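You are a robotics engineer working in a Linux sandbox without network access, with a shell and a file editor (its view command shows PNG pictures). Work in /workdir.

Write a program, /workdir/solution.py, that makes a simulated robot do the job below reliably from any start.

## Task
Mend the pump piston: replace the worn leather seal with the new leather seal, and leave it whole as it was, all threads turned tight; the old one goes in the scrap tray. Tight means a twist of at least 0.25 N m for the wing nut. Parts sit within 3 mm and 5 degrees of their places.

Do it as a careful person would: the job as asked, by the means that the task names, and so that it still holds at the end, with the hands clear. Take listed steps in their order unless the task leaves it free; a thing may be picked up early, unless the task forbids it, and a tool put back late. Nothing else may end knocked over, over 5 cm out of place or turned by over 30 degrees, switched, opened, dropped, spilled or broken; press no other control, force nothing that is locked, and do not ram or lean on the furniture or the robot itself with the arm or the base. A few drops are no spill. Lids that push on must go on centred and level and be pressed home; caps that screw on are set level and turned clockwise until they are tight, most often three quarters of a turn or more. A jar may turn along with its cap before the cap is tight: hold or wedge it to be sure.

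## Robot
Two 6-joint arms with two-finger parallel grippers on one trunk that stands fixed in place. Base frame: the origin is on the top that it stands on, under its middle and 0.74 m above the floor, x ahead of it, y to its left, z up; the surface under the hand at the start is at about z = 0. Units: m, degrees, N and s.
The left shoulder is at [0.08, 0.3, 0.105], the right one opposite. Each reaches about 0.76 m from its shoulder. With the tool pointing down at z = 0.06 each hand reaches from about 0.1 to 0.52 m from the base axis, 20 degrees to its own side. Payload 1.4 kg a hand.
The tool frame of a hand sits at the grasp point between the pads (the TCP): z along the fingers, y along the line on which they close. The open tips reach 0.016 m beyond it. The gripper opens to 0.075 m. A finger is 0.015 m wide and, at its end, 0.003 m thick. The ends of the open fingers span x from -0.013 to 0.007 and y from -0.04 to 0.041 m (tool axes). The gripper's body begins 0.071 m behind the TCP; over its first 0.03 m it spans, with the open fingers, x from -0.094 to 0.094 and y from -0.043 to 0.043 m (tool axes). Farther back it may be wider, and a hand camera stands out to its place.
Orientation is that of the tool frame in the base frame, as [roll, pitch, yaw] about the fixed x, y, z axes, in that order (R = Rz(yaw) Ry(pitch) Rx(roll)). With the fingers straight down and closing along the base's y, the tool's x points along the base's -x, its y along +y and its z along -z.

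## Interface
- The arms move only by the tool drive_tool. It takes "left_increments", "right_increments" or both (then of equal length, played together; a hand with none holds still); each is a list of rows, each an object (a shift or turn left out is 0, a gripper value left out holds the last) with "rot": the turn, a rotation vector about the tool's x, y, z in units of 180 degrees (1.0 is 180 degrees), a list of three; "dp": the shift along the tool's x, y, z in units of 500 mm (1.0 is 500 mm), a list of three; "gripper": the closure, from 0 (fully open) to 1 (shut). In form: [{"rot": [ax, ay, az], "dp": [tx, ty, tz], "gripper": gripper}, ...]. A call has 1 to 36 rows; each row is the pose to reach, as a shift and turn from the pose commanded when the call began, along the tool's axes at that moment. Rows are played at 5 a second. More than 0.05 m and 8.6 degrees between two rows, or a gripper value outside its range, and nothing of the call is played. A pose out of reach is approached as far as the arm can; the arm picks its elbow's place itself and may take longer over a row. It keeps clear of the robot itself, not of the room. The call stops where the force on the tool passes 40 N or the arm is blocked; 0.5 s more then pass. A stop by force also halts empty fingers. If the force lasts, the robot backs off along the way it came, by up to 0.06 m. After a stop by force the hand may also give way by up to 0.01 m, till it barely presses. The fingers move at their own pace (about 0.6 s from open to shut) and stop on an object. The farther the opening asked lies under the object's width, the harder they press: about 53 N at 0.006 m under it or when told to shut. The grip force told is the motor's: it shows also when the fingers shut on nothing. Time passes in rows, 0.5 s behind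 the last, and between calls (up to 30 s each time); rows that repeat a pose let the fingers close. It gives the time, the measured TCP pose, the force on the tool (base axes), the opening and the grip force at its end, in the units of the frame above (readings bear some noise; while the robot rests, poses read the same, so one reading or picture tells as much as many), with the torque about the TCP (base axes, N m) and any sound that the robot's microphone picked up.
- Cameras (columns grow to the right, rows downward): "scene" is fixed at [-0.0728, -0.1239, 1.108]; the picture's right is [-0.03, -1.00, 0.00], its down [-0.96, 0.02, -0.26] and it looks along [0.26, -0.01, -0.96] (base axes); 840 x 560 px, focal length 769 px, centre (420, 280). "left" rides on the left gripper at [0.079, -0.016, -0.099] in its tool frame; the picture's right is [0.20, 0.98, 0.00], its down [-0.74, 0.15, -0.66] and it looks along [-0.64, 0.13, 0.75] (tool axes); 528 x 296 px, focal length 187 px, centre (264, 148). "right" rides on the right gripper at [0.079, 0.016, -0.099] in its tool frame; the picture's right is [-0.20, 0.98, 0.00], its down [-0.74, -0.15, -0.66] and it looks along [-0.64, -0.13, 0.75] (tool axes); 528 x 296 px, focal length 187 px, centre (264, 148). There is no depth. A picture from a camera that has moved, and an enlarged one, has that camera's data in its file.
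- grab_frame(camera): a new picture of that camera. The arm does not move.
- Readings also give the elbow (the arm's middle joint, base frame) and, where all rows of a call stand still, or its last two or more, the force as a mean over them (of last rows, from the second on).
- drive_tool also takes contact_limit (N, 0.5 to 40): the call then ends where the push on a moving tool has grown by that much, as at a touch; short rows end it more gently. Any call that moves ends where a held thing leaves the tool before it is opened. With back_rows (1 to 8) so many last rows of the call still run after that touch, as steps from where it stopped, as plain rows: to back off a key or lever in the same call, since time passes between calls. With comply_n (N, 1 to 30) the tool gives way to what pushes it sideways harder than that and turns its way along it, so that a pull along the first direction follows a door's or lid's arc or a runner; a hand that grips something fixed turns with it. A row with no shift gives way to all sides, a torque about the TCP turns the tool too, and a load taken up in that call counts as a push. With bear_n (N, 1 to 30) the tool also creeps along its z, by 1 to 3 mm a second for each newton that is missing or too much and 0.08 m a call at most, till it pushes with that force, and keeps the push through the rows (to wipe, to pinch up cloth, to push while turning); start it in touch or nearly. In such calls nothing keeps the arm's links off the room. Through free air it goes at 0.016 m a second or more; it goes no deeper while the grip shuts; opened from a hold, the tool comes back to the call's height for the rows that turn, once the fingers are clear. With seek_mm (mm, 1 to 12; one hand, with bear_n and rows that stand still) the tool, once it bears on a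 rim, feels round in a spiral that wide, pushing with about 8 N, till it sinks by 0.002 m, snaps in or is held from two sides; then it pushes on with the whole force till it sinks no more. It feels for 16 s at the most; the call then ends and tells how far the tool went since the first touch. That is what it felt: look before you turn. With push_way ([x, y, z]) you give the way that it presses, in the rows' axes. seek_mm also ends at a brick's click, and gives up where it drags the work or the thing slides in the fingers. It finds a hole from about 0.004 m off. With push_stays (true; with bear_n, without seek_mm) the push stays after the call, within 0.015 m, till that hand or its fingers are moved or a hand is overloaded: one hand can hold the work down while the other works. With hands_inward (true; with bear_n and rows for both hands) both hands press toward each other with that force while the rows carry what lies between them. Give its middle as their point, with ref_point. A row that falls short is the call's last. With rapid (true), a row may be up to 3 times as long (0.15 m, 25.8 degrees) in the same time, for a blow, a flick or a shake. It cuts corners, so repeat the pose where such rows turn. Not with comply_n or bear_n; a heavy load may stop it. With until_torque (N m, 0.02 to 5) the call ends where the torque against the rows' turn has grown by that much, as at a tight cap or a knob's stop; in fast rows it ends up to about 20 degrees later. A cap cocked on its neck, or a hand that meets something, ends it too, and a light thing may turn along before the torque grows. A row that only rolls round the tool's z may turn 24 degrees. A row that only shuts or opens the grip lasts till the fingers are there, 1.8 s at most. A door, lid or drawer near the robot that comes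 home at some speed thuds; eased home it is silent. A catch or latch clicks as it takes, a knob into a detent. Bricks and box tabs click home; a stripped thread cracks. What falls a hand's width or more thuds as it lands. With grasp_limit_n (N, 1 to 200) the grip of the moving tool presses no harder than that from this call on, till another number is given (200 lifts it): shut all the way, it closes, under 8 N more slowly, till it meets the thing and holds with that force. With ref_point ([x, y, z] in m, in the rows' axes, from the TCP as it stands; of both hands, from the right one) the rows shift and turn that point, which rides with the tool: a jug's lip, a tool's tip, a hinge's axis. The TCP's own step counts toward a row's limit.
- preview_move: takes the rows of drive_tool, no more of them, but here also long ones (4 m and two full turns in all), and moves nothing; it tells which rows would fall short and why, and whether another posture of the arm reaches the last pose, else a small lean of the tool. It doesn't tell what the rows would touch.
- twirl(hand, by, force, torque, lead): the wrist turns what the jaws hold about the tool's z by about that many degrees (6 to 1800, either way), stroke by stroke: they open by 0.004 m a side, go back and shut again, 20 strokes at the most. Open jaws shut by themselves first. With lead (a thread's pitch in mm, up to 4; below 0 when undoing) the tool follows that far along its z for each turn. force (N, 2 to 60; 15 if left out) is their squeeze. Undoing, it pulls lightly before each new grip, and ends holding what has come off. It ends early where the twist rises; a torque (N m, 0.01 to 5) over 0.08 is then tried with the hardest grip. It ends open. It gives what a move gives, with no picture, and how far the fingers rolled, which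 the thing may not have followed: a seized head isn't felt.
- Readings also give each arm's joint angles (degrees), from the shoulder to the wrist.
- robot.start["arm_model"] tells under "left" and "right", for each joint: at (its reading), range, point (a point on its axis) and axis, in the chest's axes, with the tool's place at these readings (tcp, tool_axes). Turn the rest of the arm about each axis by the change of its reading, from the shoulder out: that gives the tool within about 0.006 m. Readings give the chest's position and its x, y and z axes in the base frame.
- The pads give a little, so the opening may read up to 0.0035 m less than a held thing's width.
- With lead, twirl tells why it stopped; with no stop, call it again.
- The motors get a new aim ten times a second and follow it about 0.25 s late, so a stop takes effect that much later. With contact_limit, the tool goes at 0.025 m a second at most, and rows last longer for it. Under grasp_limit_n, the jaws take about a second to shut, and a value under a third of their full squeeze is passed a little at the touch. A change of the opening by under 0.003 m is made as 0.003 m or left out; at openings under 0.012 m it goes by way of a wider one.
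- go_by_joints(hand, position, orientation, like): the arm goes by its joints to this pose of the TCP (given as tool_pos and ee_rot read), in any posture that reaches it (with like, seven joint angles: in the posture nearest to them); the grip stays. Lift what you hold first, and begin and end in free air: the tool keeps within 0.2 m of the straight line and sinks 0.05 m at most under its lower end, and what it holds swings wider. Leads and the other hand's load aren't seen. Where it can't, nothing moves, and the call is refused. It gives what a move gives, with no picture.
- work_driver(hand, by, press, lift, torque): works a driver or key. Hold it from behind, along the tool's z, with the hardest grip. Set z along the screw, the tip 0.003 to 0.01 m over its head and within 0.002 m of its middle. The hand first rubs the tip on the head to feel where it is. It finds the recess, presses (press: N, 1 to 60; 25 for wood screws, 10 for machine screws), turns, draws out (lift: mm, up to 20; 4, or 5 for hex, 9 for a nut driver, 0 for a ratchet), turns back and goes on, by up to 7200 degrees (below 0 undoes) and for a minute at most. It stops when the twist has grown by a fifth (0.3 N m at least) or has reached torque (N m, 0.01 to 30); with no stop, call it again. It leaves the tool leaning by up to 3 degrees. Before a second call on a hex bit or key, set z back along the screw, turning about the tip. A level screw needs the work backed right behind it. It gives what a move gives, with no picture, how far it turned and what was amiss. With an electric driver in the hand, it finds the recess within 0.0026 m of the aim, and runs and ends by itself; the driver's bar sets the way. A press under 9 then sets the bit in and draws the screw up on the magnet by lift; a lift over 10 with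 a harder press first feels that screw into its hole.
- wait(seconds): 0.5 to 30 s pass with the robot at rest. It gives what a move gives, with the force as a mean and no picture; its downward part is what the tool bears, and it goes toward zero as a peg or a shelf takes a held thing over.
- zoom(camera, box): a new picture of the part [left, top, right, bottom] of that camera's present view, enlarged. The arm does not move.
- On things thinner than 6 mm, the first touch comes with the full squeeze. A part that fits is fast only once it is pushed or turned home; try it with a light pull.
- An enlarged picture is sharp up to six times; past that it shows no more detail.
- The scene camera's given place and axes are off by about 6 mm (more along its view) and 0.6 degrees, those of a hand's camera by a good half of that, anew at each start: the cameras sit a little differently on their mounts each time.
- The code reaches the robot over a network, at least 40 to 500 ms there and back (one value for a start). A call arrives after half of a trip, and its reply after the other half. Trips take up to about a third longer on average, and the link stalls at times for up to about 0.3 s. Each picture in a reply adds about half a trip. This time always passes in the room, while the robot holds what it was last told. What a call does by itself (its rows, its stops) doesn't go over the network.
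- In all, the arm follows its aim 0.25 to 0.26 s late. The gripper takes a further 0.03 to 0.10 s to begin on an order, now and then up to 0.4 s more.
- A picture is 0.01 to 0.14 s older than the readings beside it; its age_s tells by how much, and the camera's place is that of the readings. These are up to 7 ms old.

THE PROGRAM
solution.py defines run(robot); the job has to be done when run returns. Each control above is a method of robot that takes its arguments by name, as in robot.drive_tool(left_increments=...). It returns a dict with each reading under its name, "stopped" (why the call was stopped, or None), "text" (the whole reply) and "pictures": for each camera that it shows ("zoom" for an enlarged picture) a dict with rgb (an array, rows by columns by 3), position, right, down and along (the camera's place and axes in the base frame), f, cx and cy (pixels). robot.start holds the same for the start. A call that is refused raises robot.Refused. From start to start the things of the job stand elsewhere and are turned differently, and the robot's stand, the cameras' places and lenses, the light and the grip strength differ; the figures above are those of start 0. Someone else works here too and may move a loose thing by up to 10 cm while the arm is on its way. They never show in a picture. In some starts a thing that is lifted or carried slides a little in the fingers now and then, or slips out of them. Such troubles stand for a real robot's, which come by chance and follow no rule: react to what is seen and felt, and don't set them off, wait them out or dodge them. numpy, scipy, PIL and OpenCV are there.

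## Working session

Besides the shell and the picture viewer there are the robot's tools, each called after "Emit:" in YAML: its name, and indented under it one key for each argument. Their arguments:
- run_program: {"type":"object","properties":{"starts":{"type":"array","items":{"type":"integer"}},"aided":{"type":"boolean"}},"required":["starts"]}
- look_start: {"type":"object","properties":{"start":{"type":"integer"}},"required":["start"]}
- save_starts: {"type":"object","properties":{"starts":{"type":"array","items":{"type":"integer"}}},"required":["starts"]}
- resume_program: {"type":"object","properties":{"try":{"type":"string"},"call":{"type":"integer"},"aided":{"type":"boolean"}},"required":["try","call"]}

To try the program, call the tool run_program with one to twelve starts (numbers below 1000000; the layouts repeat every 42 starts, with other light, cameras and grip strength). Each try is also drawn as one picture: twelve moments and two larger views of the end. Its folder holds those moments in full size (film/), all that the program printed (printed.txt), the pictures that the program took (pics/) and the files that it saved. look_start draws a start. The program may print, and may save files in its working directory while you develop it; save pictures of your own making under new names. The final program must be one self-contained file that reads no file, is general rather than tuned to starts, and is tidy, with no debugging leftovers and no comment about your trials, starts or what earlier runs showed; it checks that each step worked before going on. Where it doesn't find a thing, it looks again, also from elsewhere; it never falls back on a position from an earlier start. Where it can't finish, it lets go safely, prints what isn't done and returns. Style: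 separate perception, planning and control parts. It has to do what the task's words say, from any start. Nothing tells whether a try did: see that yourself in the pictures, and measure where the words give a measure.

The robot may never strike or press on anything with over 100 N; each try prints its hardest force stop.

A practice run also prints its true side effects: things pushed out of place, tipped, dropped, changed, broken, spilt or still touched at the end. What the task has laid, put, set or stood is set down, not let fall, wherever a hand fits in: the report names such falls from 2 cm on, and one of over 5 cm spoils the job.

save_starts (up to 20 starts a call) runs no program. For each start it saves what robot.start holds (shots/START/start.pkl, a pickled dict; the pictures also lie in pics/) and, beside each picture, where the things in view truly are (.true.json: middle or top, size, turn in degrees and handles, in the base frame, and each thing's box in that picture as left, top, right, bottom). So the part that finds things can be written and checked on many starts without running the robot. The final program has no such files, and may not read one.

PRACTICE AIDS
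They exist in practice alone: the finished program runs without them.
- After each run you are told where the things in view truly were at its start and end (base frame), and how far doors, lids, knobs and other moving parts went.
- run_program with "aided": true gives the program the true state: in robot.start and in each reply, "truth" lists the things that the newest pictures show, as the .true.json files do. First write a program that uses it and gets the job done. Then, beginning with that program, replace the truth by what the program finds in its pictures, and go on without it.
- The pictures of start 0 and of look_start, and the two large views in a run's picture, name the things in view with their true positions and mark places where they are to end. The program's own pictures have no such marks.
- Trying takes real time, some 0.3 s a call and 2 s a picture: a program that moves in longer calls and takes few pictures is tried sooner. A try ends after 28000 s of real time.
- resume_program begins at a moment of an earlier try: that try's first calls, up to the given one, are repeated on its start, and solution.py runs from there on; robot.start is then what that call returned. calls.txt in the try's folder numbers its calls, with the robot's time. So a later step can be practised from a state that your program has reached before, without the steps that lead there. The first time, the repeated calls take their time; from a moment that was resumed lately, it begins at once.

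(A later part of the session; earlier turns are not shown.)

```bash
cd /workdir && cat src/60_planning.py src/45_hand.py
```

```text
# ======================================================================== planning

JOINT_MARGIN = 2.5 * DEG
LINK_RADIUS = 40 * MM
LIFT_OFF = 8 * MM
HOVER = 55 * MM
NUT_GRIP = grip_of(BY_WINGS, 10 * DEG)
PITCHES = np.array([0, 8, 15, 22, 29, 35]) * DEG
BACKWARD_PITCHES = np.array([-12, -24, -35]) * DEG


class Bench:
    """What is known to stand where."""

    def __init__(self):
        self.poses = {}
        self.lost = set()
        self.views = []

    def rod(self, height=0.0):
        return self.poses[PISTON][:3, 3] + UP * height

    def height_of(self, part):
        return self.poses[part][2, 3] - self.rod()[2]

    def stack(self):
        """The parts that are on the rod, from the lowest up."""
        parts = [thing for thing, pose in self.poses.items() if isinstance(thing, Part)
                 and np.linalg.norm((pose[:3, 3] - self.rod())[:2]) < 10 * MM]
        return sorted(parts, key=self.height_of)

    def is_seated(self, part):
        return part in self.stack() and abs(self.height_of(part) - part.seat) < 2 * MM

    def is_in_tray(self, part):
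        if part not in self.poses:
            return False
        place = apply(inverse(self.poses[TRAY]), self.poses[part][:3, 3])
        return bool((np.abs(place) < np.array([32, 42, 18]) * MM).all())

    def piston_shape(self, without=()):
        """The piston with the parts that are on it, in its own frame."""
        origin = inverse(self.poses[PISTON])
        return Group([PISTON.shape, *((part.shape, origin @ self.poses[part])
                                      for part in self.stack() if part not in (*without, *self.lost))])

    def stand(self, thing, pose):
        """Notes a thing as resting level, in place of whatever was known of it."""
        for known in [known for known in self.poses if upright(known) is upright(thing)]:
            del self.poses[known]
            self.lost.discard(known)
        self.poses[thing] = frame(turn_z(heading(pose[:3, 0])), pose[:3, 3])

    def shape(self, without=()):
        return Group([(thing.shape, pose) for thing, pose in self.poses.items() if thing not in without])

    def cover(self, thing):
        """The other things, as far as they can hide the given one or be taken for it."""
        walls = [(TRAY_WALLS, self.poses[TRAY])] if isinstance(thing, Part) and TRAY in self.poses else []
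        carried = self.stack() if thing is PISTON and PISTON in self.poses else []
        return Group([self.shape(without=[thing, TRAY, *carried, *self.lost]), *walls])

    def is_bare(self, spot, radius):
        """Whether some view has shown nothing but table around a spot."""
        points = spot + rounds((0, 0), (radius / MM / 2, 0), (radius / MM, 0))
        return any(np.percentile(view.likeness(GREEN, points), 5) > 0.35 for view in self.views)


def arm_shape(arm, joints, radius=50):
    points, tool = arm.chain.walk(joints)[1], arm.model.pose(joints)
    links = [(Tube(0, radius, -40, np.linalg.norm(end - start) / MM + 40),
              frame(turn_between(UP, end - start), start)) for start, end in zip(points[1:3], points[2:4])]
    return Group([*links, *((Block(corners), tool) for corners in hand_blocks(OPEN))])


def stowed_joints(arm):
    """The posture in which an arm is out of the way, swung to its own side."""
    return np.array([80 * np.sign(arm.chain.base[1] * arm.chain.axes[0, 2]), -28, 105, 74, 90, 0]) * DEG


def fixtures(arms):
    """The camera's post and the arms' feet."""
    foot = Group([Tube(0, 60, 0, 150), box((-44, 44), (-108, 108), (0, 25))])
    return Group([Tube(0, 50, 0, 65), Tube(0, 30, 0, 400),
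                  *((foot, frame(None, arm.chain.base * [1, 1, 0])) for arm in arms)])


def clearance(arm, path, obstacles, gap, load=None):
    """For each set of joint angles, how far the arm and its load stay from the obstacles."""
    points = hand_points(round(gap, 2))
    points = points if load is None else np.vstack([points, load])
    shares = np.linspace(0, 1, 6)[:, None]
    hands, links = [], []
    for joints in path:
        pivots = arm.chain.walk(joints + arm.model.errors[:6])[1]
        hands.append(apply(arm.model.pose(joints), points))
        links.append(np.vstack([pivots[2] + (pivots[1] - pivots[2]) * shares / 2,
                                pivots[2] + (pivots[3] - pivots[2]) * shares, pivots[4]]))
    near_hand = obstacles.distance(np.vstack(hands)).reshape(len(path), -1).min(1)
    near_links = obstacles.distance(np.vstack(links)).reshape(len(path), -1).min(1)
    return np.minimum(near_hand, near_links - LINK_RADIUS)


def ease(arm, poses, obstacles, gap, margin=4 * MM):
    """How easily the tool takes all of some poses: 1 at best, below 0 where it cannot."""
    path = [arm.model.joints(pose) for pose in poses]
    room = min(map(arm.chain.room, path)) - JOINT_MARGIN
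    if room < 0:
        return -1.0
    spare = clearance(arm, path, obstacles, gap).min() - margin
    return min(room / (8 * DEG), spare / (20 * MM), 1.0)


def bearing(arm, position):
    return heading(position - arm.chain.base)


def tool_at(position, yaw, grip):
    """The tool's pose when the part in a grip stands at a position, with a heading."""
    return frame(turn_z(yaw), position) @ inverse(grip.pose)


@dataclass
class Station:
    """A place where a part is taken or left, with the way straight up from it that has to be free.
    yaws are the only headings allowed, if the part is not round."""

    position: np.ndarray
    rise: float
    obstacles: Shape
    yaws: list = None


def best_yaw(arm, grip, station):
    """The heading of the part at a station that is easiest for the hand, as (merit, yaw)."""
    ahead = bearing(arm, station.position)
    options = []
    for yaw in station.yaws or ahead - grip.hold.heading + np.arange(-90, 91, 15) * DEG:
        poses = [tool_at(station.position + UP * height, yaw, grip) for height in (0, station.rise)]
        merit = ease(arm, poses, station.obstacles, grip.hold.opening)
        options.append((merit * (1 - 0.2 * abs(wrap(yaw - ahead, np.pi))) if merit > 0 else merit, yaw))
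    return max(options)


def steadiness(arm, position):
    """From 1 down: the farther out the arm works, the more it sags and strays."""
    return float(np.clip((0.62 - np.linalg.norm((position - arm.chain.base)[:2])) / 0.2, 0.1, 1.0))


def carry_merit(arm, grip, source, goal):
    """How well a grip serves at both ends of a carry; 0 where it does not."""
    merit = min(best_yaw(arm, grip, station)[0] for station in (source, goal))
    return np.sqrt(max(merit, 0)) * min(steadiness(arm, station.position) for station in (source, goal))


def clears_table(grip, gap, depth):
    """Whether the hand stays over the table where the part in a grip rests on it. The fingertips,
    which may touch, are allowed some depth."""
    points = hand_points(round(gap, 2))
    least = np.interp(points[:, 2], [-71 * MM, 16 * MM], [7 * MM, -depth])
    return bool((apply(inverse(grip.pose), points)[:, 2] > least).all())


def grips_on_fallen(lying):
    """Grips on a toppled part by its holds and, if it is round, by its usual one from any side."""
    for hold, pitch in itertools.product(lying.holds, range(-40, 46, 5)):
        yield grip_of(hold, pitch * DEG)
    if not lying.part.symmetry:
        for yaw, pitch in itertools.product(range(0, 360, 30), PITCHES[::2]):
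            grip = grip_of(replace(lying.part.holds[0], heading=yaw * DEG), pitch)
            yield Grip(grip.hold, grip.pose @ inverse(lying.lie))


def righting_moves(arm, lying, station):
    """Ways to turn a toppled part toward upright. Each is its merit, the grip on the part, the form
    that the part has when it is set down, and the same grip on that form."""
    for grip in grips_on_fallen(lying):
        merit = best_yaw(arm, grip, station)[0] if clears_table(grip, grip.hold.opening, 3 * MM) else 0
        if merit <= 0:
            continue
        for swing in {min(swing, lying.tilt) for swing in (85, 75, 65, 52, 40, 20, 0)}:
            raised = toppled(lying.part, lying.tilt - swing, lying.roll)
            raised_grip = Grip(grip.hold, grip.pose @ lying.lie @ inverse(raised.lie))
            if clears_table(raised_grip, grip.hold.width + 12 * MM, 9 * MM):
                lean = max(angle_between(g.pose[:3, 2], -UP) for g in (grip, raised_grip))
                gain = np.exp(-max(raised.tilt - 15, 0) / 35) * (1 - 0.3 * lean)
                yield merit ** 0.3 * steadiness(arm, station.position) * gain, grip, raised, raised_grip


def leaned(arm, pose, pivot, angle):
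    """A pose tipped about a pivot, so that the fingers point farther out from the arm's base."""
    rotation = turn(np.cross(along(bearing(arm, pivot)), UP) * angle)
    return frame(rotation, pivot) @ shifted(pose, -pivot)


def turning_pose(arm, position, yaw, grip):
    """The tool's pose on the nut, leaning out just as far as the wrist's range demands."""
    level = pose = tool_at(position, yaw, grip)
    lean = 0.0
    for _ in range(4):
        joints = arm.model.joints(pose)
        excess = 5 * DEG if joints is None else joints[3] - arm.chain.limits[3, 1] + JOINT_MARGIN
        lean = np.clip(lean + excess / 1.1, 0, 14 * DEG)
        pose = leaned(arm, level, position + UP * NUT.waist, lean)
    return pose


def strain_at_nut(arm, rod):
    """How far the hand has to lean for half turns of the nut; infinite where it cannot make them."""
    poses = [turning_pose(arm, rod + UP * ROD_TOP, bearing(arm, rod) + swing, NUT_GRIP)
             for swing in np.linspace(-90, 90, 7) * DEG]
    if min(arm.chain.room(arm.model.joints(pose)) for pose in poses) < JOINT_MARGIN / 2:
        return np.inf
    return max(angle_between((pose @ NUT_GRIP.pose)[:3, 2], UP) for pose in poses)


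def viewpoint(arm, target, aside, distance, obstacles, margin=25 * MM):
    """The steepest safe pose from which the hand's camera sees a target: straight below the
    fingers if they are empty and there is room for that, else to one side of them."""
    rotation = turn_z(bearing(arm, target) + aside) @ DOWNWARD
    offset = arm.mount[:3, 3]
    leans, own_side = np.arange(0, 50, 5) * DEG, np.sign(offset[1])
    below = [] if arm.part else [(lean, (-0.38, -offset[1] / distance, 1)) for lean in leans]
    beside = itertools.product(leans, [(-0.55, 0.55 * own_side, 1), (-0.38, -0.85 * own_side, 1)])
    for lean, sight in [*below, *beside]:
        pose = frame(rotation, target - rotation @ (offset + unit(sight) * distance))
        pose = leaned(arm, pose, target, lean)
        if pose[2, 3] > 65 * MM and ease(arm, [pose], obstacles, OPEN, margin) > 0:
            return pose
    return None


def joint_path(corners):
    """Steps of joint angles from corner to corner, at a pace that suits a row each."""
    path = []
    for start, end in zip(corners, corners[1:]):
        longest = np.abs((end - start) * [1.3, 1.3, 1.1, 1, 1, 1]).max()
        path.extend(np.linspace(start, end, int(np.ceil(longest / (7 * DEG))) + 1)[1:])
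    return path


def routes(start, goal):
    """Corners of ways between two sets of joint angles, the most direct first: raised at the
    shoulder by more and more, and then also swung aside at the base."""
    swing, lift = np.eye(6)[:2] * [[DEG], [-DEG]]
    for first, last in sorted(itertools.product((0, 5, 10, 17, 26, 38), repeat=2), key=sum):
        yield [start, start + first * lift, goal + last * lift, goal]
    for aside, height in itertools.product((20, -20, 40, -40), (10, 26)):
        first, last = start + height * lift, goal + height * lift
        yield [start, first, first + aside * swing, last + aside * swing, last, goal]


def plan_transit(arm, goal, obstacles, gap, load=None):
    """A path of joint angles to the goal's that keeps clear of the obstacles, or None."""
    start = arm.joints
    obstacles = Group([obstacles, box((-2000, 2000), (-2000, 2000), (-500, 0))])
    ends = clearance(arm, [start, goal], obstacles, gap, load)
    wanted = 25 * MM if len(arm.model.sightings) < 3 else 14 * MM
    best = (-np.inf, None)
    for corners in routes(start, goal):
        path = joint_path(corners) or [goal]
        tips = np.array([arm.model.pose(joints)[:3, 3] for joints in [start, *path]])
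        allowed = [end - 2 * MM + 0.15 * np.linalg.norm(tips[1:] - tip, axis=1)
                   for end, tip in zip(ends, tips[[0, -1]])]
        spare = (clearance(arm, path, obstacles, gap, load) - np.minimum(np.minimum(*allowed), wanted)).min()
        if spare >= 0:
            return path
        best = max(best, (spare, path), key=lambda option: option[0])
    return best[1] if best[0] > -wanted / 2 else None


def parking_spots(bench, arm, part, obstacles):
    """Bare places near the rod where a part can wait for an arm, the handiest first."""
    steps = np.arange(-0.28, 0.281, 0.02)
    spots = np.array(list(itertools.product(steps, steps, [0.0]))) + bench.rod() * [1, 1, 0]
    spots = spots[obstacles.distance(spots + UP * 8 * MM) > part.radius + 40 * MM]
    out = np.linalg.norm((spots - arm.chain.base)[:, :2], axis=1)
    cost = np.linalg.norm(spots - bench.rod(), axis=1) + 1.5 * np.maximum(np.abs(out - 0.31) - 0.05, 0)
    grip = grip_of(upright(part).holds[0], 15 * DEG)
    for spot in spots[np.argsort(cost)]:
        if bench.is_bare(spot, part.radius + 20 * MM):
            if ease(arm, [tool_at(spot, bearing(arm, spot), grip)], obstacles, grip.hold.opening) > 0.8:
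                yield spot


def tray_stations(bench, arm, obstacles):
    """Places on the tray's floor for the worn seal, from the middle toward the arm."""
    tray = bench.poses[TRAY]
    walls = Group([obstacles, (TRAY_WALLS, tray)])
    toward = np.clip(tray[:3, :3].T @ -along(bearing(arm, tray[:3, 3])) * 25, [-10, -18, 0], [10, 18, 0]) * MM
    return [Station(apply(tray, toward * share + UP * TRAY_FLOOR), 40 * MM, walls) for share in (0, 0.5, 1)]


# ======================================================================== the hand
# Corners in the tool frame, in mm. A finger's y counts outward from its inner face.

DOWNWARD = np.diag([-1.0, 1.0, -1.0])
PAD = np.array([1.0, 0.0, 11.0]) * MM
KNUCKLE = [(-36, 0, -27), (-36, 12, -27), (10, 0, -27), (10, 14, -27)]
FINGER_TIP = [(7, 0, 15.7), (7, 2.7, 15.7), (-4.5, 0, 15.7), (-4.5, 2.7, 15.7),
              (-18, 0, 0), (-18, 5, 0), (8, 5.2, 0), *KNUCKLE]
FINGER_ROOT = [*KNUCKLE, *itertools.product((-94, 12), (0, 30), (-71, -55))]
FINGER_EDGES = [[(7, 2.7, 15), (7, 5.2, 0), (7, 7.2, -11)], [(7, 0, 15.7), (-4.5, 0, 15.7), (-18, 0, 0)]]
HAND_BODY = [list(itertools.product(*spans)) for spans in (
    ((-94, 8), (-43, 43), (-101, -71)), ((-76, -12), (-32, 32), (-200, -101)),
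    ((-12, 94), (-28, 28), (-120, -86)))]


def on_both_fingers(corners, gap):
    return [(np.array(corners, float) + [0, gap / MM / 2, 0]) * [1, side, 1] for side in (1, -1)]


def finger_edges(gap):
    return Group([Wire(corners) for edge in FINGER_EDGES for corners in on_both_fingers(edge, gap)])


def hand_blocks(gap):
    return [*on_both_fingers(FINGER_TIP, gap), *on_both_fingers(FINGER_ROOT, gap), *HAND_BODY]


def fingers_shape(gap):
    return Group([Block(corners) for corners in hand_blocks(gap)[:5]])


@cache
def hand_points(gap):
    """Points spread through the hand, for telling how near it comes to things."""
    corners = [np.array(block, float) for block in hand_blocks(gap)]
    between = [np.linspace(a, b, int(np.linalg.norm(b - a) / 10) + 2)
               for block in corners for a, b in itertools.combinations(block, 2)]
    points = np.vstack(corners + between)
    return points[np.unique(np.round(points / 14), axis=0, return_index=True)[1]] * MM


@dataclass
class Grip:
    """A hold on a part, with the part's pose in the tool frame."""

    hold: Hold
    pose: np.ndarray

    @property
    def attitude(self):
        """Tells grips apart by how the part is turned in the fingers."""
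        return tuple(self.pose[:3, :3].round(1).flat)


def grip_of(hold, pitch):
    """The grip that the fingers get on a part when they lean by pitch."""
    rotation = turn_z(hold.heading) @ turn([0, -pitch, 0]) @ DOWNWARD
    height = hold.tips + 6 * MM * abs(np.sin(pitch)) + 4.7 * MM * np.cos(pitch)
    return Grip(hold, inverse(frame(rotation, UP * height - rotation @ PAD)))
```

```bash
cd /workdir && cat src/80_skills.py
```

```text
# ======================================================================== skills

class Hand:
    """What one arm can do at the bench, with its camera to guide it."""

    LOOKOUT = np.array([0, -28, 105, 85, 90, 0]) * DEG
    CALIBRATION_VIEWS = [(0, 270), (45, 250), (85, 220), (-85, 220), (-45, 240), (0, 220),
                         (25, 290), (-25, 290), (65, 200), (-65, 200)]

    def __init__(self, arm, other, bench):
        self.arm, self.bench = arm, bench
        self.fixtures = Group([fixtures([arm, other]), arm_shape(other, stowed_joints(other), radius=72)])
        self.stowed = self.knows_fingers = False

    # ---- moving

    def obstacles(self, without=()):
        """What to keep clear of. The other arm is always stowed while this one works."""
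        return Group([self.bench.shape(without), self.fixtures])

    def check(self, stopped):
        """Raises a setback if a move was cut short or the held part is gone."""
        arm = self.arm
        if arm.part and not self.holds(arm.grip):
            part, arm.part = arm.part, None
            self.bench.stand(part, arm.load_pose)
            self.bench.lost.add(part)
            raise Setback(f"the {part.name} left the fingers")
        if stopped:
            raise Setback(f"the {arm.side} arm stopped: {stopped}")

    def holds(self, grip):
        return -7 * MM < self.arm.gap - grip.hold.width < 3 * MM and self.arm.reading("grasp_force") > 3

    def way_to(self, goal, gap=OPEN):
        """A free path to a pose, or to a set of joint angles; None if there is none."""
        arm = self.arm
        goal = arm.solve(goal) if goal.ndim == 2 else goal
        return plan_transit(arm, goal, self.obstacles(), arm.gap if arm.part else gap, arm.load_points())

    def travel(self, goal, gap=OPEN):
        arm, path = self.arm, self.way_to(goal, gap)
        if path is None:
            raise Setback(f"the {arm.side} arm finds no free way")
        self.stowed = False
        self.check(arm.glide(path, gap=None if arm.part else gap))

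    def slide(self, pose, step=12 * MM, free=False):
        self.check(self.arm.glide(self.arm.straight(pose, step), free))

    def fold(self, joints):
        """Draws the arm in above everything on the bench, to a posture in which it stays there."""
        arm = self.arm
        if arm.model.sightings:
            return self.travel(joints)
        raised = arm.joints if arm.pose[2, 3] > 0.22 else arm.joints - np.eye(6)[1] * 15 * DEG
        corners = [arm.joints, raised, np.r_[arm.joints[0], joints[1:]], joints]
        self.stowed = False
        self.check(arm.glide(joint_path(corners)))

    def stow(self):
        """Swings the arm out to its side, clear of the bench and of the other arm."""
        if not self.stowed:
            self.fold(stowed_joints(self.arm))
            self.stowed = True
            self.arm.forget_command()

    def clear_of(self, pose, way, distance):
        """A pose shifted some way, by as much of a distance as the arm reaches."""
        arm = self.arm
        poses = [shifted(pose, way * share) for share in np.linspace(distance, 0, 12)]
        return next((p for p in poses if arm.chain.room(arm.model.joints(p)) > JOINT_MARGIN), pose)

    def backed_off(self, pose):
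        return self.clear_of(pose, -pose[:3, 2], HOVER)

    def lift(self, height):
        """Raises the held part at least until its foot is that high."""
        arm = self.arm
        self.slide(self.clear_of(shifted(arm.pose, UP * (height - arm.load_pose[2, 3])), UP, 10 * MM))
        for _ in range(3):
            if arm.load_pose[2, 3] < height - MM:
                self.check(arm.sink(arm.load_pose[2, 3] - height - 3 * MM))

    def retreat(self):
        """Gets the hand out of whatever it was doing: empty fingers open, a held part goes up."""
        arm = self.arm
        arm.relax()
        if arm.part:
            on_rod = np.linalg.norm((arm.load_pose[:3, 3] - self.bench.rod())[:2]) < 40 * MM
            height = ROD_TOP + LIFT_OFF if on_rod else 40 * MM
            if arm.load_pose[2, 3] < height:
                self.lift(height)
        elif arm.pose[2, 3] < 50 * MM or clearance(arm, [arm.joints], self.obstacles(), arm.gap)[0] < 12 * MM:
            arm.set_gap(min(arm.gap + 25 * MM, OPEN))
            self.slide(self.backed_off(arm.pose))

    def view_from_above(self, target, distance, asides=(0, 30, -30, 60, -60)):
        for aside in asides:
            pose = viewpoint(self.arm, target, aside * DEG, distance, self.obstacles())
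            if pose is not None:
                self.travel(pose)
                return True
        return False

    # ---- looking

    def calibrate(self):
        """Learns the arm's errors from views of the piston with the wrist turned in many ways."""
        arm = self.arm
        for aside, distance in self.CALIBRATION_VIEWS:
            if len(arm.model.sightings) >= 6 and self.knows_fingers:
                break
            if not self.view_from_above(self.bench.rod(60 * MM), distance * MM, [aside]):
                continue
            rough = len(arm.model.sightings) < 3
            view = arm.picture() if rough or not self.knows_fingers else self.piston_picture()
            if not self.knows_fingers:
                fingers = sight_fingers(view, arm.pose, arm.gap)
                if fingers.support < 0.75:
                    continue
                arm.mount, self.knows_fingers = inverse(fingers.pose) @ view.pose, True
                view.pose = arm.pose @ arm.mount
            self.locate_rod(view, rough=rough)
        if len(arm.model.sightings) < 3:
            self.bench.lost.add(PISTON)
            raise Setback(f"the {arm.side} hand cannot make out the piston")

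    def piston_picture(self):
        return self.arm.picture(apply(self.bench.poses[PISTON], lattice((-55, 55), (-75, 75), (0, 150))))

    def locate_rod(self, view, without=(), rough=False):
        """Where the rod's foot is for this arm as it stands, or None. Good views teach the arm."""
        arm, piston = self.arm, self.bench.poses[PISTON]
        fit = sight_piston(view, self.bench.piston_shape(without), piston, arm.cover(), rough)
        if fit.support < 0.5:
            return None
        top = frame(None, UP * ROD_TOP)
        seen = inverse(arm.pose) @ fit.pose @ top
        if fit.seen > 0.7 and all(np.abs(arm.joints - old).max() > 3 * DEG for old, *_ in arm.model.sightings):
            arm.model.learn(arm.joints, seen, piston @ top)
            view.pose = arm.pose @ arm.mount
        return (arm.pose @ seen)[:3, 3] - UP * ROD_TOP

    def see_rod(self, without=()):
        """A new view of the piston, and the rod's foot in it."""
        for _ in range(2):
            view = self.piston_picture()
            foot = self.locate_rod(view, without)
            if foot is not None:
                return view, foot
        self.bench.lost.add(PISTON)
        raise Setback("the piston is not where it was")

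    def see_on_rod(self, part, heights, yaws=(0.0,), least=LEAST_SUPPORT):
        """The rod's foot and the pose of a part on the rod, which is None if it does not show."""
        bench = self.bench
        view, foot = self.see_rod(without=[part])
        below = bench.piston_shape(without=[part]), frame(bench.poses[PISTON][:3, :3], foot)
        fit = sight_on_rod(view, part, foot, heights, yaws, Group([self.arm.cover(), below]))
        if fit.support < least:
            return foot, None
        bench.stand(part, frame(fit.pose[:3, :3], bench.rod(fit.pose[2, 3] - foot[2])))
        return foot, fit.pose

    def see_held(self, view=None):
        """Measures how the part lies in the fingers. Tells whether it showed."""
        arm = self.arm
        view = view or arm.picture(surroundings(arm.part, arm.load_pose, 12 * MM))
        fingers = Group([(fingers_shape(arm.gap), arm.pose)])
        fit = sight_held(view, arm.part, arm.load_pose, arm.pose, fingers)
        if fit.support > LEAST_SUPPORT:
            arm.grip = Grip(arm.grip.hold, inverse(arm.pose) @ fit.pose)
        return fit.support > LEAST_SUPPORT

    def see_rod_and_held(self):
        """The rod's foot, from a view that also shows how the part lies in the fingers."""
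        view, foot = self.see_rod()
        if not (self.see_held(view) or self.see_held()):
            raise Setback(f"the {self.arm.part.name} does not show in the fingers")
        return foot

    def see_on_table(self, thing):
        """Looks for a thing where it should be, then all around. Gives the form in which it shows."""
        arm, bench = self.arm, self.bench
        expected, cover = bench.poses[thing], Group([arm.cover(), bench.cover(thing)])
        sighting = None
        if thing is not TRAY:
            sighting = sight_on_table(arm.picture(surroundings(thing, expected)), thing, expected, cover)
        sighting = sighting or search(arm.picture, upright(thing), expected[:3, 3], 0.16, cover)
        if sighting is None:
            bench.lost.add(thing)
            return None
        form, pose = sighting
        bench.stand(form, shifted(pose, -UP * pose[2, 3]) if thing is TRAY else pose)
        return form

    # ---- taking and leaving

    def station_of(self, part):
        """Where a part is to be taken from."""
        pose = self.bench.poses[part]
        yaws = list(heading(pose[:3, 0]) + np.arange(0, 2 * np.pi, part.symmetry)) if part.symmetry else None
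        if part in self.bench.stack():
            return self.rod_station(part, self.bench.height_of(part))
        return Station(pose[:3, 3], 30 * MM, self.obstacles(without=[part]), yaws)

    def rod_station(self, part, height):
        return Station(self.bench.rod(height), max(ROD_TOP - height, 0) + LIFT_OFF,
                       self.obstacles(without=[part, PISTON, *self.bench.stack()]))

    def heading_at(self, part, grip, station):
        merit, yaw = best_yaw(self.arm, grip, station)
        if merit < 0:
            raise Setback(f"the {self.arm.side} hand has no room for the {part.name}")
        return yaw

    def close_on(self, part, position, yaw, grip):
        """Goes in along the fingers, and grips a part that stands at a position."""
        arm = self.arm
        target = tool_at(position, yaw, grip)
        self.slide(shifted(target, UP * 6 * MM), free=True)
        self.check(arm.trim(grip.pose[:3, 3], position - arm.sinking_way(position) * 6 * MM, 1.2 * MM))
        for _ in range(3):
            height = (arm.pose @ grip.pose)[2, 3] - position[2]
            if height > 2 * MM:
                self.check(arm.sink(height))
        stopped = arm.shut(part.squeeze)
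        if stopped or not self.holds(grip):
            arm.set_gap(grip.hold.opening)
            self.slide(self.backed_off(target))
            self.bench.lost.add(part)
            raise Setback(f"the fingers missed the {part.name}")
        held = inverse(arm.pose) @ frame(turn_z(yaw), position)
        arm.part, arm.grip = part, Grip(grip.hold, shifted(held, [0, (grip.pose - held)[1, 3], 0]))
        del self.bench.poses[part]

    def take(self, part, grip):
        """Takes a part off the rod or off the table, and lifts it clear."""
        for _ in range(4):
            station = self.station_of(part)
            yaw, swerve = self.heading_at(part, grip, station), 0.0
            self.travel(self.backed_off(tool_at(station.position, yaw, grip)), grip.hold.opening)
            if part in self.bench.stack():
                position = self.see_rod()[1] + UP * self.bench.height_of(part)
            elif self.see_on_table(part) is part:
                position = self.bench.poses[part][:3, 3]
                if part.symmetry:
                    swerve = wrap(heading(self.bench.poses[part][:3, 0]) - yaw, part.symmetry)
            else:
                raise Setback(f"the {part.name} is not as it was")
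            if np.linalg.norm(position - station.position) < 12 * MM and abs(swerve) < 12 * DEG:
                break
        self.close_on(part, position, yaw + swerve, grip)
        self.lift(position[2] + station.rise)

    def let_go(self):
        arm = self.arm
        part, arm.part = arm.part, None
        self.bench.stand(part, arm.load_pose)
        self.check(arm.set_gap(arm.grip.hold.width + 12 * MM))
        self.slide(self.backed_off(arm.pose))

    def lower(self, position, yaw):
        """Brings the held part down until it rests at a position. Tells whether it got there."""
        arm = self.arm
        for press in np.array([2.5, 6.0]) * MM:
            self.slide(tool_at(position - UP * press, yaw, arm.grip), step=7 * MM)
            if arm.load_pose[2, 3] - position[2] < 3.5 * MM:
                return True
        return arm.load_pose[2, 3] - position[2] < 9 * MM

    def above(self, station, yaw):
        """The pose in which the held part hovers over a station."""
        return self.clear_of(tool_at(station.position + UP * station.rise, yaw, self.arm.grip), UP, 10 * MM)

    def set_down(self, station):
        """Stands the held part on the table or on the tray's floor, and sees it stand there."""
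        arm, part = self.arm, self.arm.part
        yaw = self.heading_at(part, arm.grip, station)
        self.travel(self.above(station, yaw))
        self.see_held()
        if not self.lower(station.position, yaw):
            raise Setback(f"something is in the way of the {part.name}")
        self.let_go()
        if not self.see_on_table(part):
            raise Setback(f"the {part.name} does not show where it was set down")

    def put_down_anyhow(self):
        """Lowers the held part until it touches whatever is below it, and lets go."""
        arm = self.arm
        arm.glide(arm.straight(shifted(arm.pose, -UP * (arm.load_pose[2, 3] + 5 * MM))), False, contact_limit=12)
        self.let_go()

    # ---- the rod

    def is_on_rod(self, foot):
        """Whether the rod, whose foot is given, has entered the held part's hole."""
        offset = self.arm.load_pose[:3, 3] - foot
        return offset[2] < ROD_TOP - 2 * MM and np.linalg.norm(offset[:2]) < 3 * MM

    def line_up(self, yaw):
        """Brings the held part's hole to where it will sink onto the rod's end. Gives the rod's foot."""
        arm = self.arm
        for _ in range(6):
            foot = self.see_rod_and_held()
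            hole, end = arm.load_pose[:3, 3], foot + UP * ROD_TOP
            way, height = arm.sinking_way(hole), hole[2] - end[2]
            miss, tilt = np.linalg.norm(hole + way * height - end), angle_between(arm.load_pose[:3, 2], UP)
            if miss < 0.7 * MM and 0.5 * MM < height < 6 * MM and tilt < 2.5 * DEG or self.is_on_rod(foot):
                break
            target = end - way * 3 * MM
            if np.linalg.norm(target - hole) > 3.5 * MM or tilt > 2 * DEG:
                self.slide(tool_at(target + UP * MM, yaw, arm.grip), free=True)
            self.check(arm.trim(arm.grip.pose[:3, 3], target, 0.4 * MM))
        return foot

    def start_on_rod(self, yaw, depth):
        """Gets the held part's hole onto the rod's end, by some depth. Gives the rod's foot."""
        arm, part = self.arm, self.arm.part
        self.travel(self.clear_of(tool_at(self.bench.rod(ROD_TOP + LIFT_OFF), yaw, arm.grip), UP, 10 * MM))
        for _ in range(4):
            foot = self.line_up(yaw)
            self.check(arm.sink(arm.load_pose[2, 3] - foot[2] - ROD_TOP + depth + 2 * MM))
            foot = self.see_rod_and_held()
            if self.is_on_rod(foot):
                return foot
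            arm.relax()
            self.lift(foot[2] + ROD_TOP + 2 * MM)
        raise Setback(f"the {part.name} does not go onto the rod")

    def put_on_rod(self):
        """Slides the held part down the rod to its seat, and sees that it lies there."""
        arm, part = self.arm, self.arm.part
        yaw = self.heading_at(part, arm.grip, self.rod_station(part, part.seat))
        foot = self.start_on_rod(yaw, 5 * MM)
        self.lower(foot + UP * part.seat, yaw)
        self.let_go()
        _, pose = self.see_on_rod(part, part.seat + np.array([0, 4, 8]) * MM)
        if pose is None or not self.bench.is_seated(part):
            self.bench.lost.add(part)
            raise Setback(f"the {part.name} is not on its seat")
```

```bash
cd /workdir && cat src/70_control.py src/85_nut.py; cat dev/t.py
```

```text
# ======================================================================== control

class Setback(Exception):
    """A step did not work out."""


def by_way(way):
    """Indexes a table that has a row for each way of turning and a column for each joint."""
    return (way > 0).astype(int), np.arange(6)


class Arm:
    """One arm. Its joints are soft and stick, so commands lead the motion by the friction."""

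    FRICTION = np.array([[0.4, 1.15, 1.2, 1.15, 1.15, 1.0], [0.4, 0.85, 0.85, 1.15, 1.15, 1.0]]) * DEG
    FINE_JOINTS = [1, 3, 4]

    def __init__(self, robot, side):
        self.robot, self.side = robot, side
        self.chain = Chain(robot.start, side)
        self.model = Calibration(self.chain)
        self.readings = robot.start
        self.camera = Camera(robot, side)
        self.mount = inverse(self.read_pose()) @ self.camera.whole.pose
        self.command = None
        self.lead = self.FRICTION.copy()
        self.breakaway = np.full((2, 6), 1.7 * DEG)
        self.part = self.grip = None

    def reading(self, name):
        return self.readings[f"{self.side}_{name}"]

    def read_pose(self):
        rotation = Rotation.from_euler("xyz", self.reading("ee_rot"), degrees=True).as_matrix()
        return frame(rotation, self.reading("tool_pos"))

    @property
    def joints(self):
        joints = self.chain.joints(self.read_pose())
        return np.radians(self.reading("joint angles"))[Chain.JOINTS] if joints is None else joints

    @property
    def pose(self):
        return self.model.pose(self.joints)

    @property
    def gap(self):
        return self.reading("finger_gap")

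    def solve(self, pose):
        joints = self.model.joints(pose)
        if self.chain.room(joints) < 0:
            raise Setback(f"a pose is out of the {self.side} arm's reach")
        return joints

    def within_range(self, joints):
        return np.clip(joints, self.chain.limits[:, 0] + 0.8 * DEG, self.chain.limits[:, 1] - 0.8 * DEG)

    def forget_command(self):
        """The robot resets both arms' aims when either is stopped; the next move sets this one anew."""
        self.command = None

    def relax(self):
        """Aims the arm at where it stands: it stops pressing, and its aim is known."""
        joints = self.within_range(self.joints)
        pose = self.chain.pose(joints)
        angles = Rotation.from_matrix(pose[:3, :3]).as_euler("xyz", degrees=True)
        self.readings = self.robot.go_by_joints(hand=self.side, position=pose[:3, 3].tolist(),
                                                orientation=angles.tolist())
        self.command = joints

    def rows_between(self, start, end, rapid):
        """Joint angles from start to end, in as few rows as the robot accepts."""
        change = difference(self.chain.pose(end), self.chain.pose(start)) / (3 if rapid else 1)
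        size = max(np.linalg.norm(change[:3]) / (45 * MM), np.linalg.norm(change[3:]) / (8.3 * DEG))
        return list(np.linspace(start, end, int(size) + 2)[1:])

    def play(self, aims, gap=None, **options):
        """Commands joint angles row by row. Gives the reason if the robot stopped short."""
        if self.command is None:
            self.relax()
        aims = [self.command, *map(self.within_range, aims)]
        aims = [row for start, end in zip(aims, aims[1:])
                for row in self.rows_between(start, end, options.get("rapid"))]
        closure = {} if gap is None else {"gripper": float(np.clip(1 - gap / OPEN, 0, 1))}
        for first in range(0, len(aims), 36):
            origin, rotation, rows = inverse(self.chain.pose(self.command)), np.zeros(3), []
            for self.command in aims[first:first + 36]:
                step = origin @ self.chain.pose(self.command)
                rotation = rotvec_near(step[:3, :3], rotation)
                rows.append({"dp": (step[:3, 3] / 0.5).tolist(), "rot": (rotation / np.pi).tolist(), **closure})
            self.readings = self.robot.drive_tool(**{f"{self.side}_increments": rows}, **options)
            stopped = self.readings["stopped"]
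            if stopped or "out of reach" in self.readings["text"]:
                self.forget_command()
                return stopped or "out of reach"
        return None

    def glide(self, path, free=True, **options):
        """Follows a path of joint angles. A move through free air also teaches the friction."""
        anchor, way, run, aims = self.joints, np.zeros(6), np.zeros(6), []
        for joints in path:
            step = np.where(np.abs(joints - anchor) > 0.2 * DEG, joints - anchor, 0.0)
            run = np.where(step * run < 0, step, run + step)
            anchor, way = anchor + step, np.sign(run)
            aims.append(joints + way * self.lead[by_way(way)])
        stopped = self.play([*aims, aims[-1], path[-1]], **options)
        if free and not stopped:
            shortfall = (path[-1] - self.joints) * way * (np.abs(run) > 1.5 * DEG)
            self.lead[by_way(way)] += 0.4 * shortfall
            self.lead = np.clip(self.lead, 0.4 * self.FRICTION, 1.6 * self.FRICTION)
        return stopped

    def straight(self, pose, step=12 * MM):
        """The joint angles along a straight line to a pose."""
        start = self.pose
        change = difference(pose, start)
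        count = int(max(np.linalg.norm(change[:3]) / step, np.linalg.norm(change[3:]) / (5 * DEG))) + 1
        return [self.solve(displaced(start, change * (i + 1) / count)) for i in range(count)]

    def trim(self, point, target, tolerance):
        """Nudges a point of the tool frame onto a target, by pulses that just unstick the joints."""
        fine = self.FINE_JOINTS
        for _ in range(8):
            before, pose = self.joints, self.pose
            miss = target - apply(pose, point)
            if np.linalg.norm(miss * [1, 1, 0.5]) < tolerance:
                break
            jacobian = self.chain.jacobian(before + self.model.errors[:6])
            levers = (jacobian[:3].T + np.cross(jacobian[3:].T, pose[:3, :3] @ point))[fine]
            need = np.zeros(6)
            need[fine] = np.linalg.solve(levers.T, miss)
            need[fine] *= np.linalg.norm(levers * need[fine, None] * [1, 1, 0.5], axis=1) > tolerance / 2
            need = np.clip(need, -0.8 * DEG, 0.8 * DEG)
            way = np.sign(need)
            side = by_way(way)
            stopped = self.play([before + way * self.breakaway[side] + 1.5 * need, before + need / 2])
            if stopped:
                return stopped
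            shortfall = (need - (self.joints - before)) * way
            self.breakaway[side] = np.clip(self.breakaway[side] + 1.3 * shortfall, 0.9 * DEG, 3 * DEG)
        return None

    def sinking_way(self, position):
        """How a point that the tool carries shifts for each unit that the arm sinks."""
        _, points, axes = self.chain.walk(self.joints + self.model.errors[:6])
        way = np.cross(axes[1], position - points[1])
        return -way / way[2]

    def sink(self, depth):
        """Goes down, or up, by the shoulder alone; the other joints stay stuck and so hold the aim."""
        start = self.joints
        rate = self.chain.jacobian(start)[2, 1]
        return self.glide(np.linspace(start, start - np.eye(6)[1] * depth / rate, 3)[1:], free=False)

    def set_gap(self, gap, **options):
        """Opens or shuts the fingers, while the arm stays where it is and stops pressing."""
        return self.play([self.joints] * 2, gap=gap, **options)

    def shut(self, squeeze):
        """Closes the fingers and waits until they press with about that force."""
        stopped = self.play([self.joints] * 5, gap=0.0, grasp_limit_n=squeeze)
        for _ in range(4):
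            if stopped or self.reading("grasp_force") > 0.55 * squeeze:
                break
            stopped = self.play([self.command], gap=0.0)
        return stopped

    @property
    def load_pose(self):
        return self.pose @ self.grip.pose

    def load_points(self):
        """Points around the held part, in the tool frame."""
        if self.part is None:
            return None
        radius = self.part.radius / MM
        return apply(self.grip.pose, rounds((radius, 0), (radius / 2, 0), (radius, 15)))

    def cover(self):
        """What of the hand and its load stands in its camera's way."""
        load = [(self.part.shape, self.load_pose)] if self.part else []
        return Group([(fingers_shape(self.gap), self.pose), *load])

    def picture(self, points=None):
        """A view from the hand's camera, enlarged onto some points if they are given."""
        return self.camera.picture(self.pose @ self.mount, points)



class NutTurner:
    """Turns the wing nut on the rod by half turns of one hand, which grips it across its wings.

    way is 1 to undo the nut and -1 to do it up."""

    MOST_STROKES = 40
    FREE = ROD_TOP - 4.7 * MM
    TIGHT_TWIST, BINDING_TWIST = 0.6, 0.4  # as the wrist's motor reads them, with its own friction

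    def __init__(self, hand, way):
        self.hand, self.arm, self.bench = hand, hand.arm, hand.bench
        self.grip = NUT_GRIP
        self.way = way
        self.middle = bearing(self.arm, self.bench.rod())
        self.end = self.middle + way * np.pi / 2
        self.foot = self.bench.rod()
        self.height, self.yaw = ROD_TOP, self.middle

    def pose_at(self, yaw, press=0.0):
        return turning_pose(self.arm, self.foot + UP * (self.height - press), yaw, self.grip)

    def hand_yaw(self):
        return self.middle + wrap(heading((self.arm.pose @ self.grip.pose)[:3, 0]) - self.middle)

    def swing(self, to, step, press=0.0):
        """The joint angles that turn the hand about the rod to a heading."""
        start = self.hand_yaw()
        yaws = np.linspace(start, to, int(abs(to - start) / step) + 2)[1:]
        return [self.arm.solve(self.pose_at(yaw, press)) for yaw in yaws]

    def look(self, heights, yaws):
        self.foot, pose = self.hand.see_on_rod(NUT, heights, yaws)
        if pose is None:
            self.bench.lost.add(NUT)
            raise Setback("the wing nut does not show on the rod")
        self.height = pose[2, 3] - self.foot[2]
        self.yaw += wrap(heading(pose[:3, 0]) - self.yaw, np.pi)

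    def approach(self):
        """Brings the open fingers down beside the nut, and sees how it stands."""
        self.height = self.bench.height_of(NUT) + 5 * MM
        pose = self.pose_at(self.middle)
        self.hand.travel(self.hand.backed_off(pose))
        self.hand.slide(pose, free=True)
        self.yaw = self.middle - self.way * 15 * DEG
        self.look(NUT.seat + np.arange(0, 10, 3) * MM, np.arange(0, 180, 10) * DEG)

    def seize(self):
        """Turns the open hand to the wings and grips them."""
        arm = self.arm
        for _ in range(3):
            self.hand.check(arm.glide(self.swing(self.yaw, 21 * DEG), rapid=True))
            self.look([self.height], [self.yaw])
            if abs(self.hand_yaw() - self.yaw) < 5 * DEG:
                break
        wings = self.foot + UP * (self.height + NUT.waist)
        self.hand.check(arm.trim(apply(self.grip.pose, UP * NUT.waist), wings, 1.8 * MM))
        if arm.shut(NUT.squeeze) or not self.hand.holds(self.grip):
            raise Setback("the fingers missed the nut's wings")

    def note_turn(self, start):
        """Follows the nut through a turn that the hand has made from a heading."""
        turned_by = self.hand_yaw() - start
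        self.yaw += turned_by
        self.height += THREAD_LEAD * turned_by / (2 * np.pi)
        if not self.hand.holds(self.grip):
            raise Setback("the wings slid out of the fingers")

    def stroke(self, step, press=0.0, **options):
        """Turns the nut to the end of the hand's swing. Tells whether the twist stopped it."""
        start = self.hand_yaw()
        stopped = self.arm.glide(self.swing(self.end, step, press), free=False, rapid=step > 8 * DEG, **options)
        self.note_turn(start)
        if stopped and "torque" not in stopped:
            raise Setback(f"the turning hand stopped: {stopped}")
        return bool(stopped)

    def let_go(self):
        self.hand.check(self.arm.set_gap(OPEN))
        self.yaw -= self.way * np.pi

    def lifts_off(self):
        """Pulls lightly at the nut, and takes it clear of the rod if it comes."""
        arm = self.arm
        rest = arm.pose[2, 3]
        held = inverse(arm.pose) @ frame(turn_z(self.yaw), self.foot + UP * self.height)
        self.hand.check(arm.glide([arm.solve(self.pose_at(self.hand_yaw(), -10 * MM))], free=False))
        if arm.pose[2, 3] - rest < 4 * MM:
            return False
        arm.part, arm.grip = NUT, Grip(BY_WINGS, frame(self.grip.pose[:3, :3], held[:3, 3] * [1, 0, 1]))
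        del self.bench.poses[NUT]
        self.height = ROD_TOP + LIFT_OFF
        self.hand.slide(self.pose_at(self.hand_yaw()))
        self.hand.lift(self.foot[2] + self.height)
        return True

    def unscrew(self):
        self.approach()
        for count in range(self.MOST_STROKES):
            self.seize()
            self.stroke(21 * DEG if count else 6 * DEG)
            if self.height > self.FREE and self.lifts_off():
                return
            self.let_go()
        raise Setback("the wing nut does not come off")

    def start(self):
        """Sets the held nut on the rod's end and gives it its first turn."""
        arm = self.arm
        self.yaw = self.middle + 30 * DEG
        self.foot = self.hand.start_on_rod(self.yaw, 4 * MM)
        self.height = arm.load_pose[2, 3] - self.foot[2]
        self.grip = arm.grip
        self.stroke(6 * DEG, press=4 * MM)
        self.hand.let_go()

    def wrench(self, twist):
        """Turns the nut on by small steps. Tells whether it withstood a twist before the swing ended."""
        arm, start = self.arm, self.hand_yaw()
        withstood = False
        for aim in np.arange(start - 3 * DEG, self.end - 8 * DEG, -2.5 * DEG):
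            self.hand.check(arm.play([arm.solve(self.pose_at(aim))] * 3))
            withstood = -arm.pose[:3, 2] @ arm.reading("ft_torque") > twist
            if withstood or not self.hand.holds(self.grip):
                break
        self.note_turn(start)
        return withstood

    def screw_down(self):
        """Runs the nut down, slows before it seats, and twists it tight.

        Tells whether that worked; it does not where the thread fails to catch, or binds."""
        self.approach()
        for count in range(self.MOST_STROKES):
            self.seize()
            near, loose = self.height < NUT.seat + 2.7 * MM, self.height > self.FREE - MM
            if loose and count > 6:
                break
            step = 3 * DEG if near else 8 * DEG if loose else 21 * DEG
            if self.stroke(step, press=3 * MM * loose, until_torque=0.2 if near else 0.35):
                if self.wrench(self.TIGHT_TWIST if near else self.BINDING_TWIST):
                    self.withdraw()
                    return near and self.bench.is_seated(NUT)
            self.let_go()
        self.withdraw()
        return False

    def withdraw(self):
        """Eases off, lets go of the nut and notes how it stands."""
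        self.hand.check(self.arm.play([self.arm.joints]) or self.arm.set_gap(OPEN))
        self.look([self.height], [self.yaw])
        self.hand.slide(self.hand.backed_off(self.arm.pose))
from lib import *
import time
for run,call,tags,part in (('032_start2',196,range(196,215),WORN_SEAL),('032_start3',195,range(195,212),NEW_SEAL),('032_start8',196,range(196,212),NEW_SEAL),('032_start1',264,range(264,272),SPACER)):
    F=fits(run); seen=set(); print(run)
    for f in F:
        if f['tag'] in tags and f['name'] in('seal','spacer') and f['tag'] not in seen and f['guess'][2,3]<0.03:
            seen.add(f['tag']); v=fitview(run,f)
            b=Bench(); names={t.name:t for t in (PISTON,TRAY,LEAFLET,NUT,SPACER,FOLLOWER,NEW_SEAL,WORN_SEAL)}
            b.poses={names[k]:p for k,p in f['poses'].items()}
            t=time.time(); s=sight_on_table(v,part,f['guess'],Group([fcover(f),b.cover(part)]))
            print(f['tag'],'eye z %.2f'%v.eye[2],(f['guess'][:3,3]*1e3).round(),s and (getattr(s[0],'tilt',0),(s[1][:3,3]*1e3).round(1),round(heading(s[1][:3,0])/DEG), round(fit_on_table(v,s[0],s[1],Group([fcover(f),b.cover(part)]))[0],2)),'%.1fs'%(time.time()-t))
```

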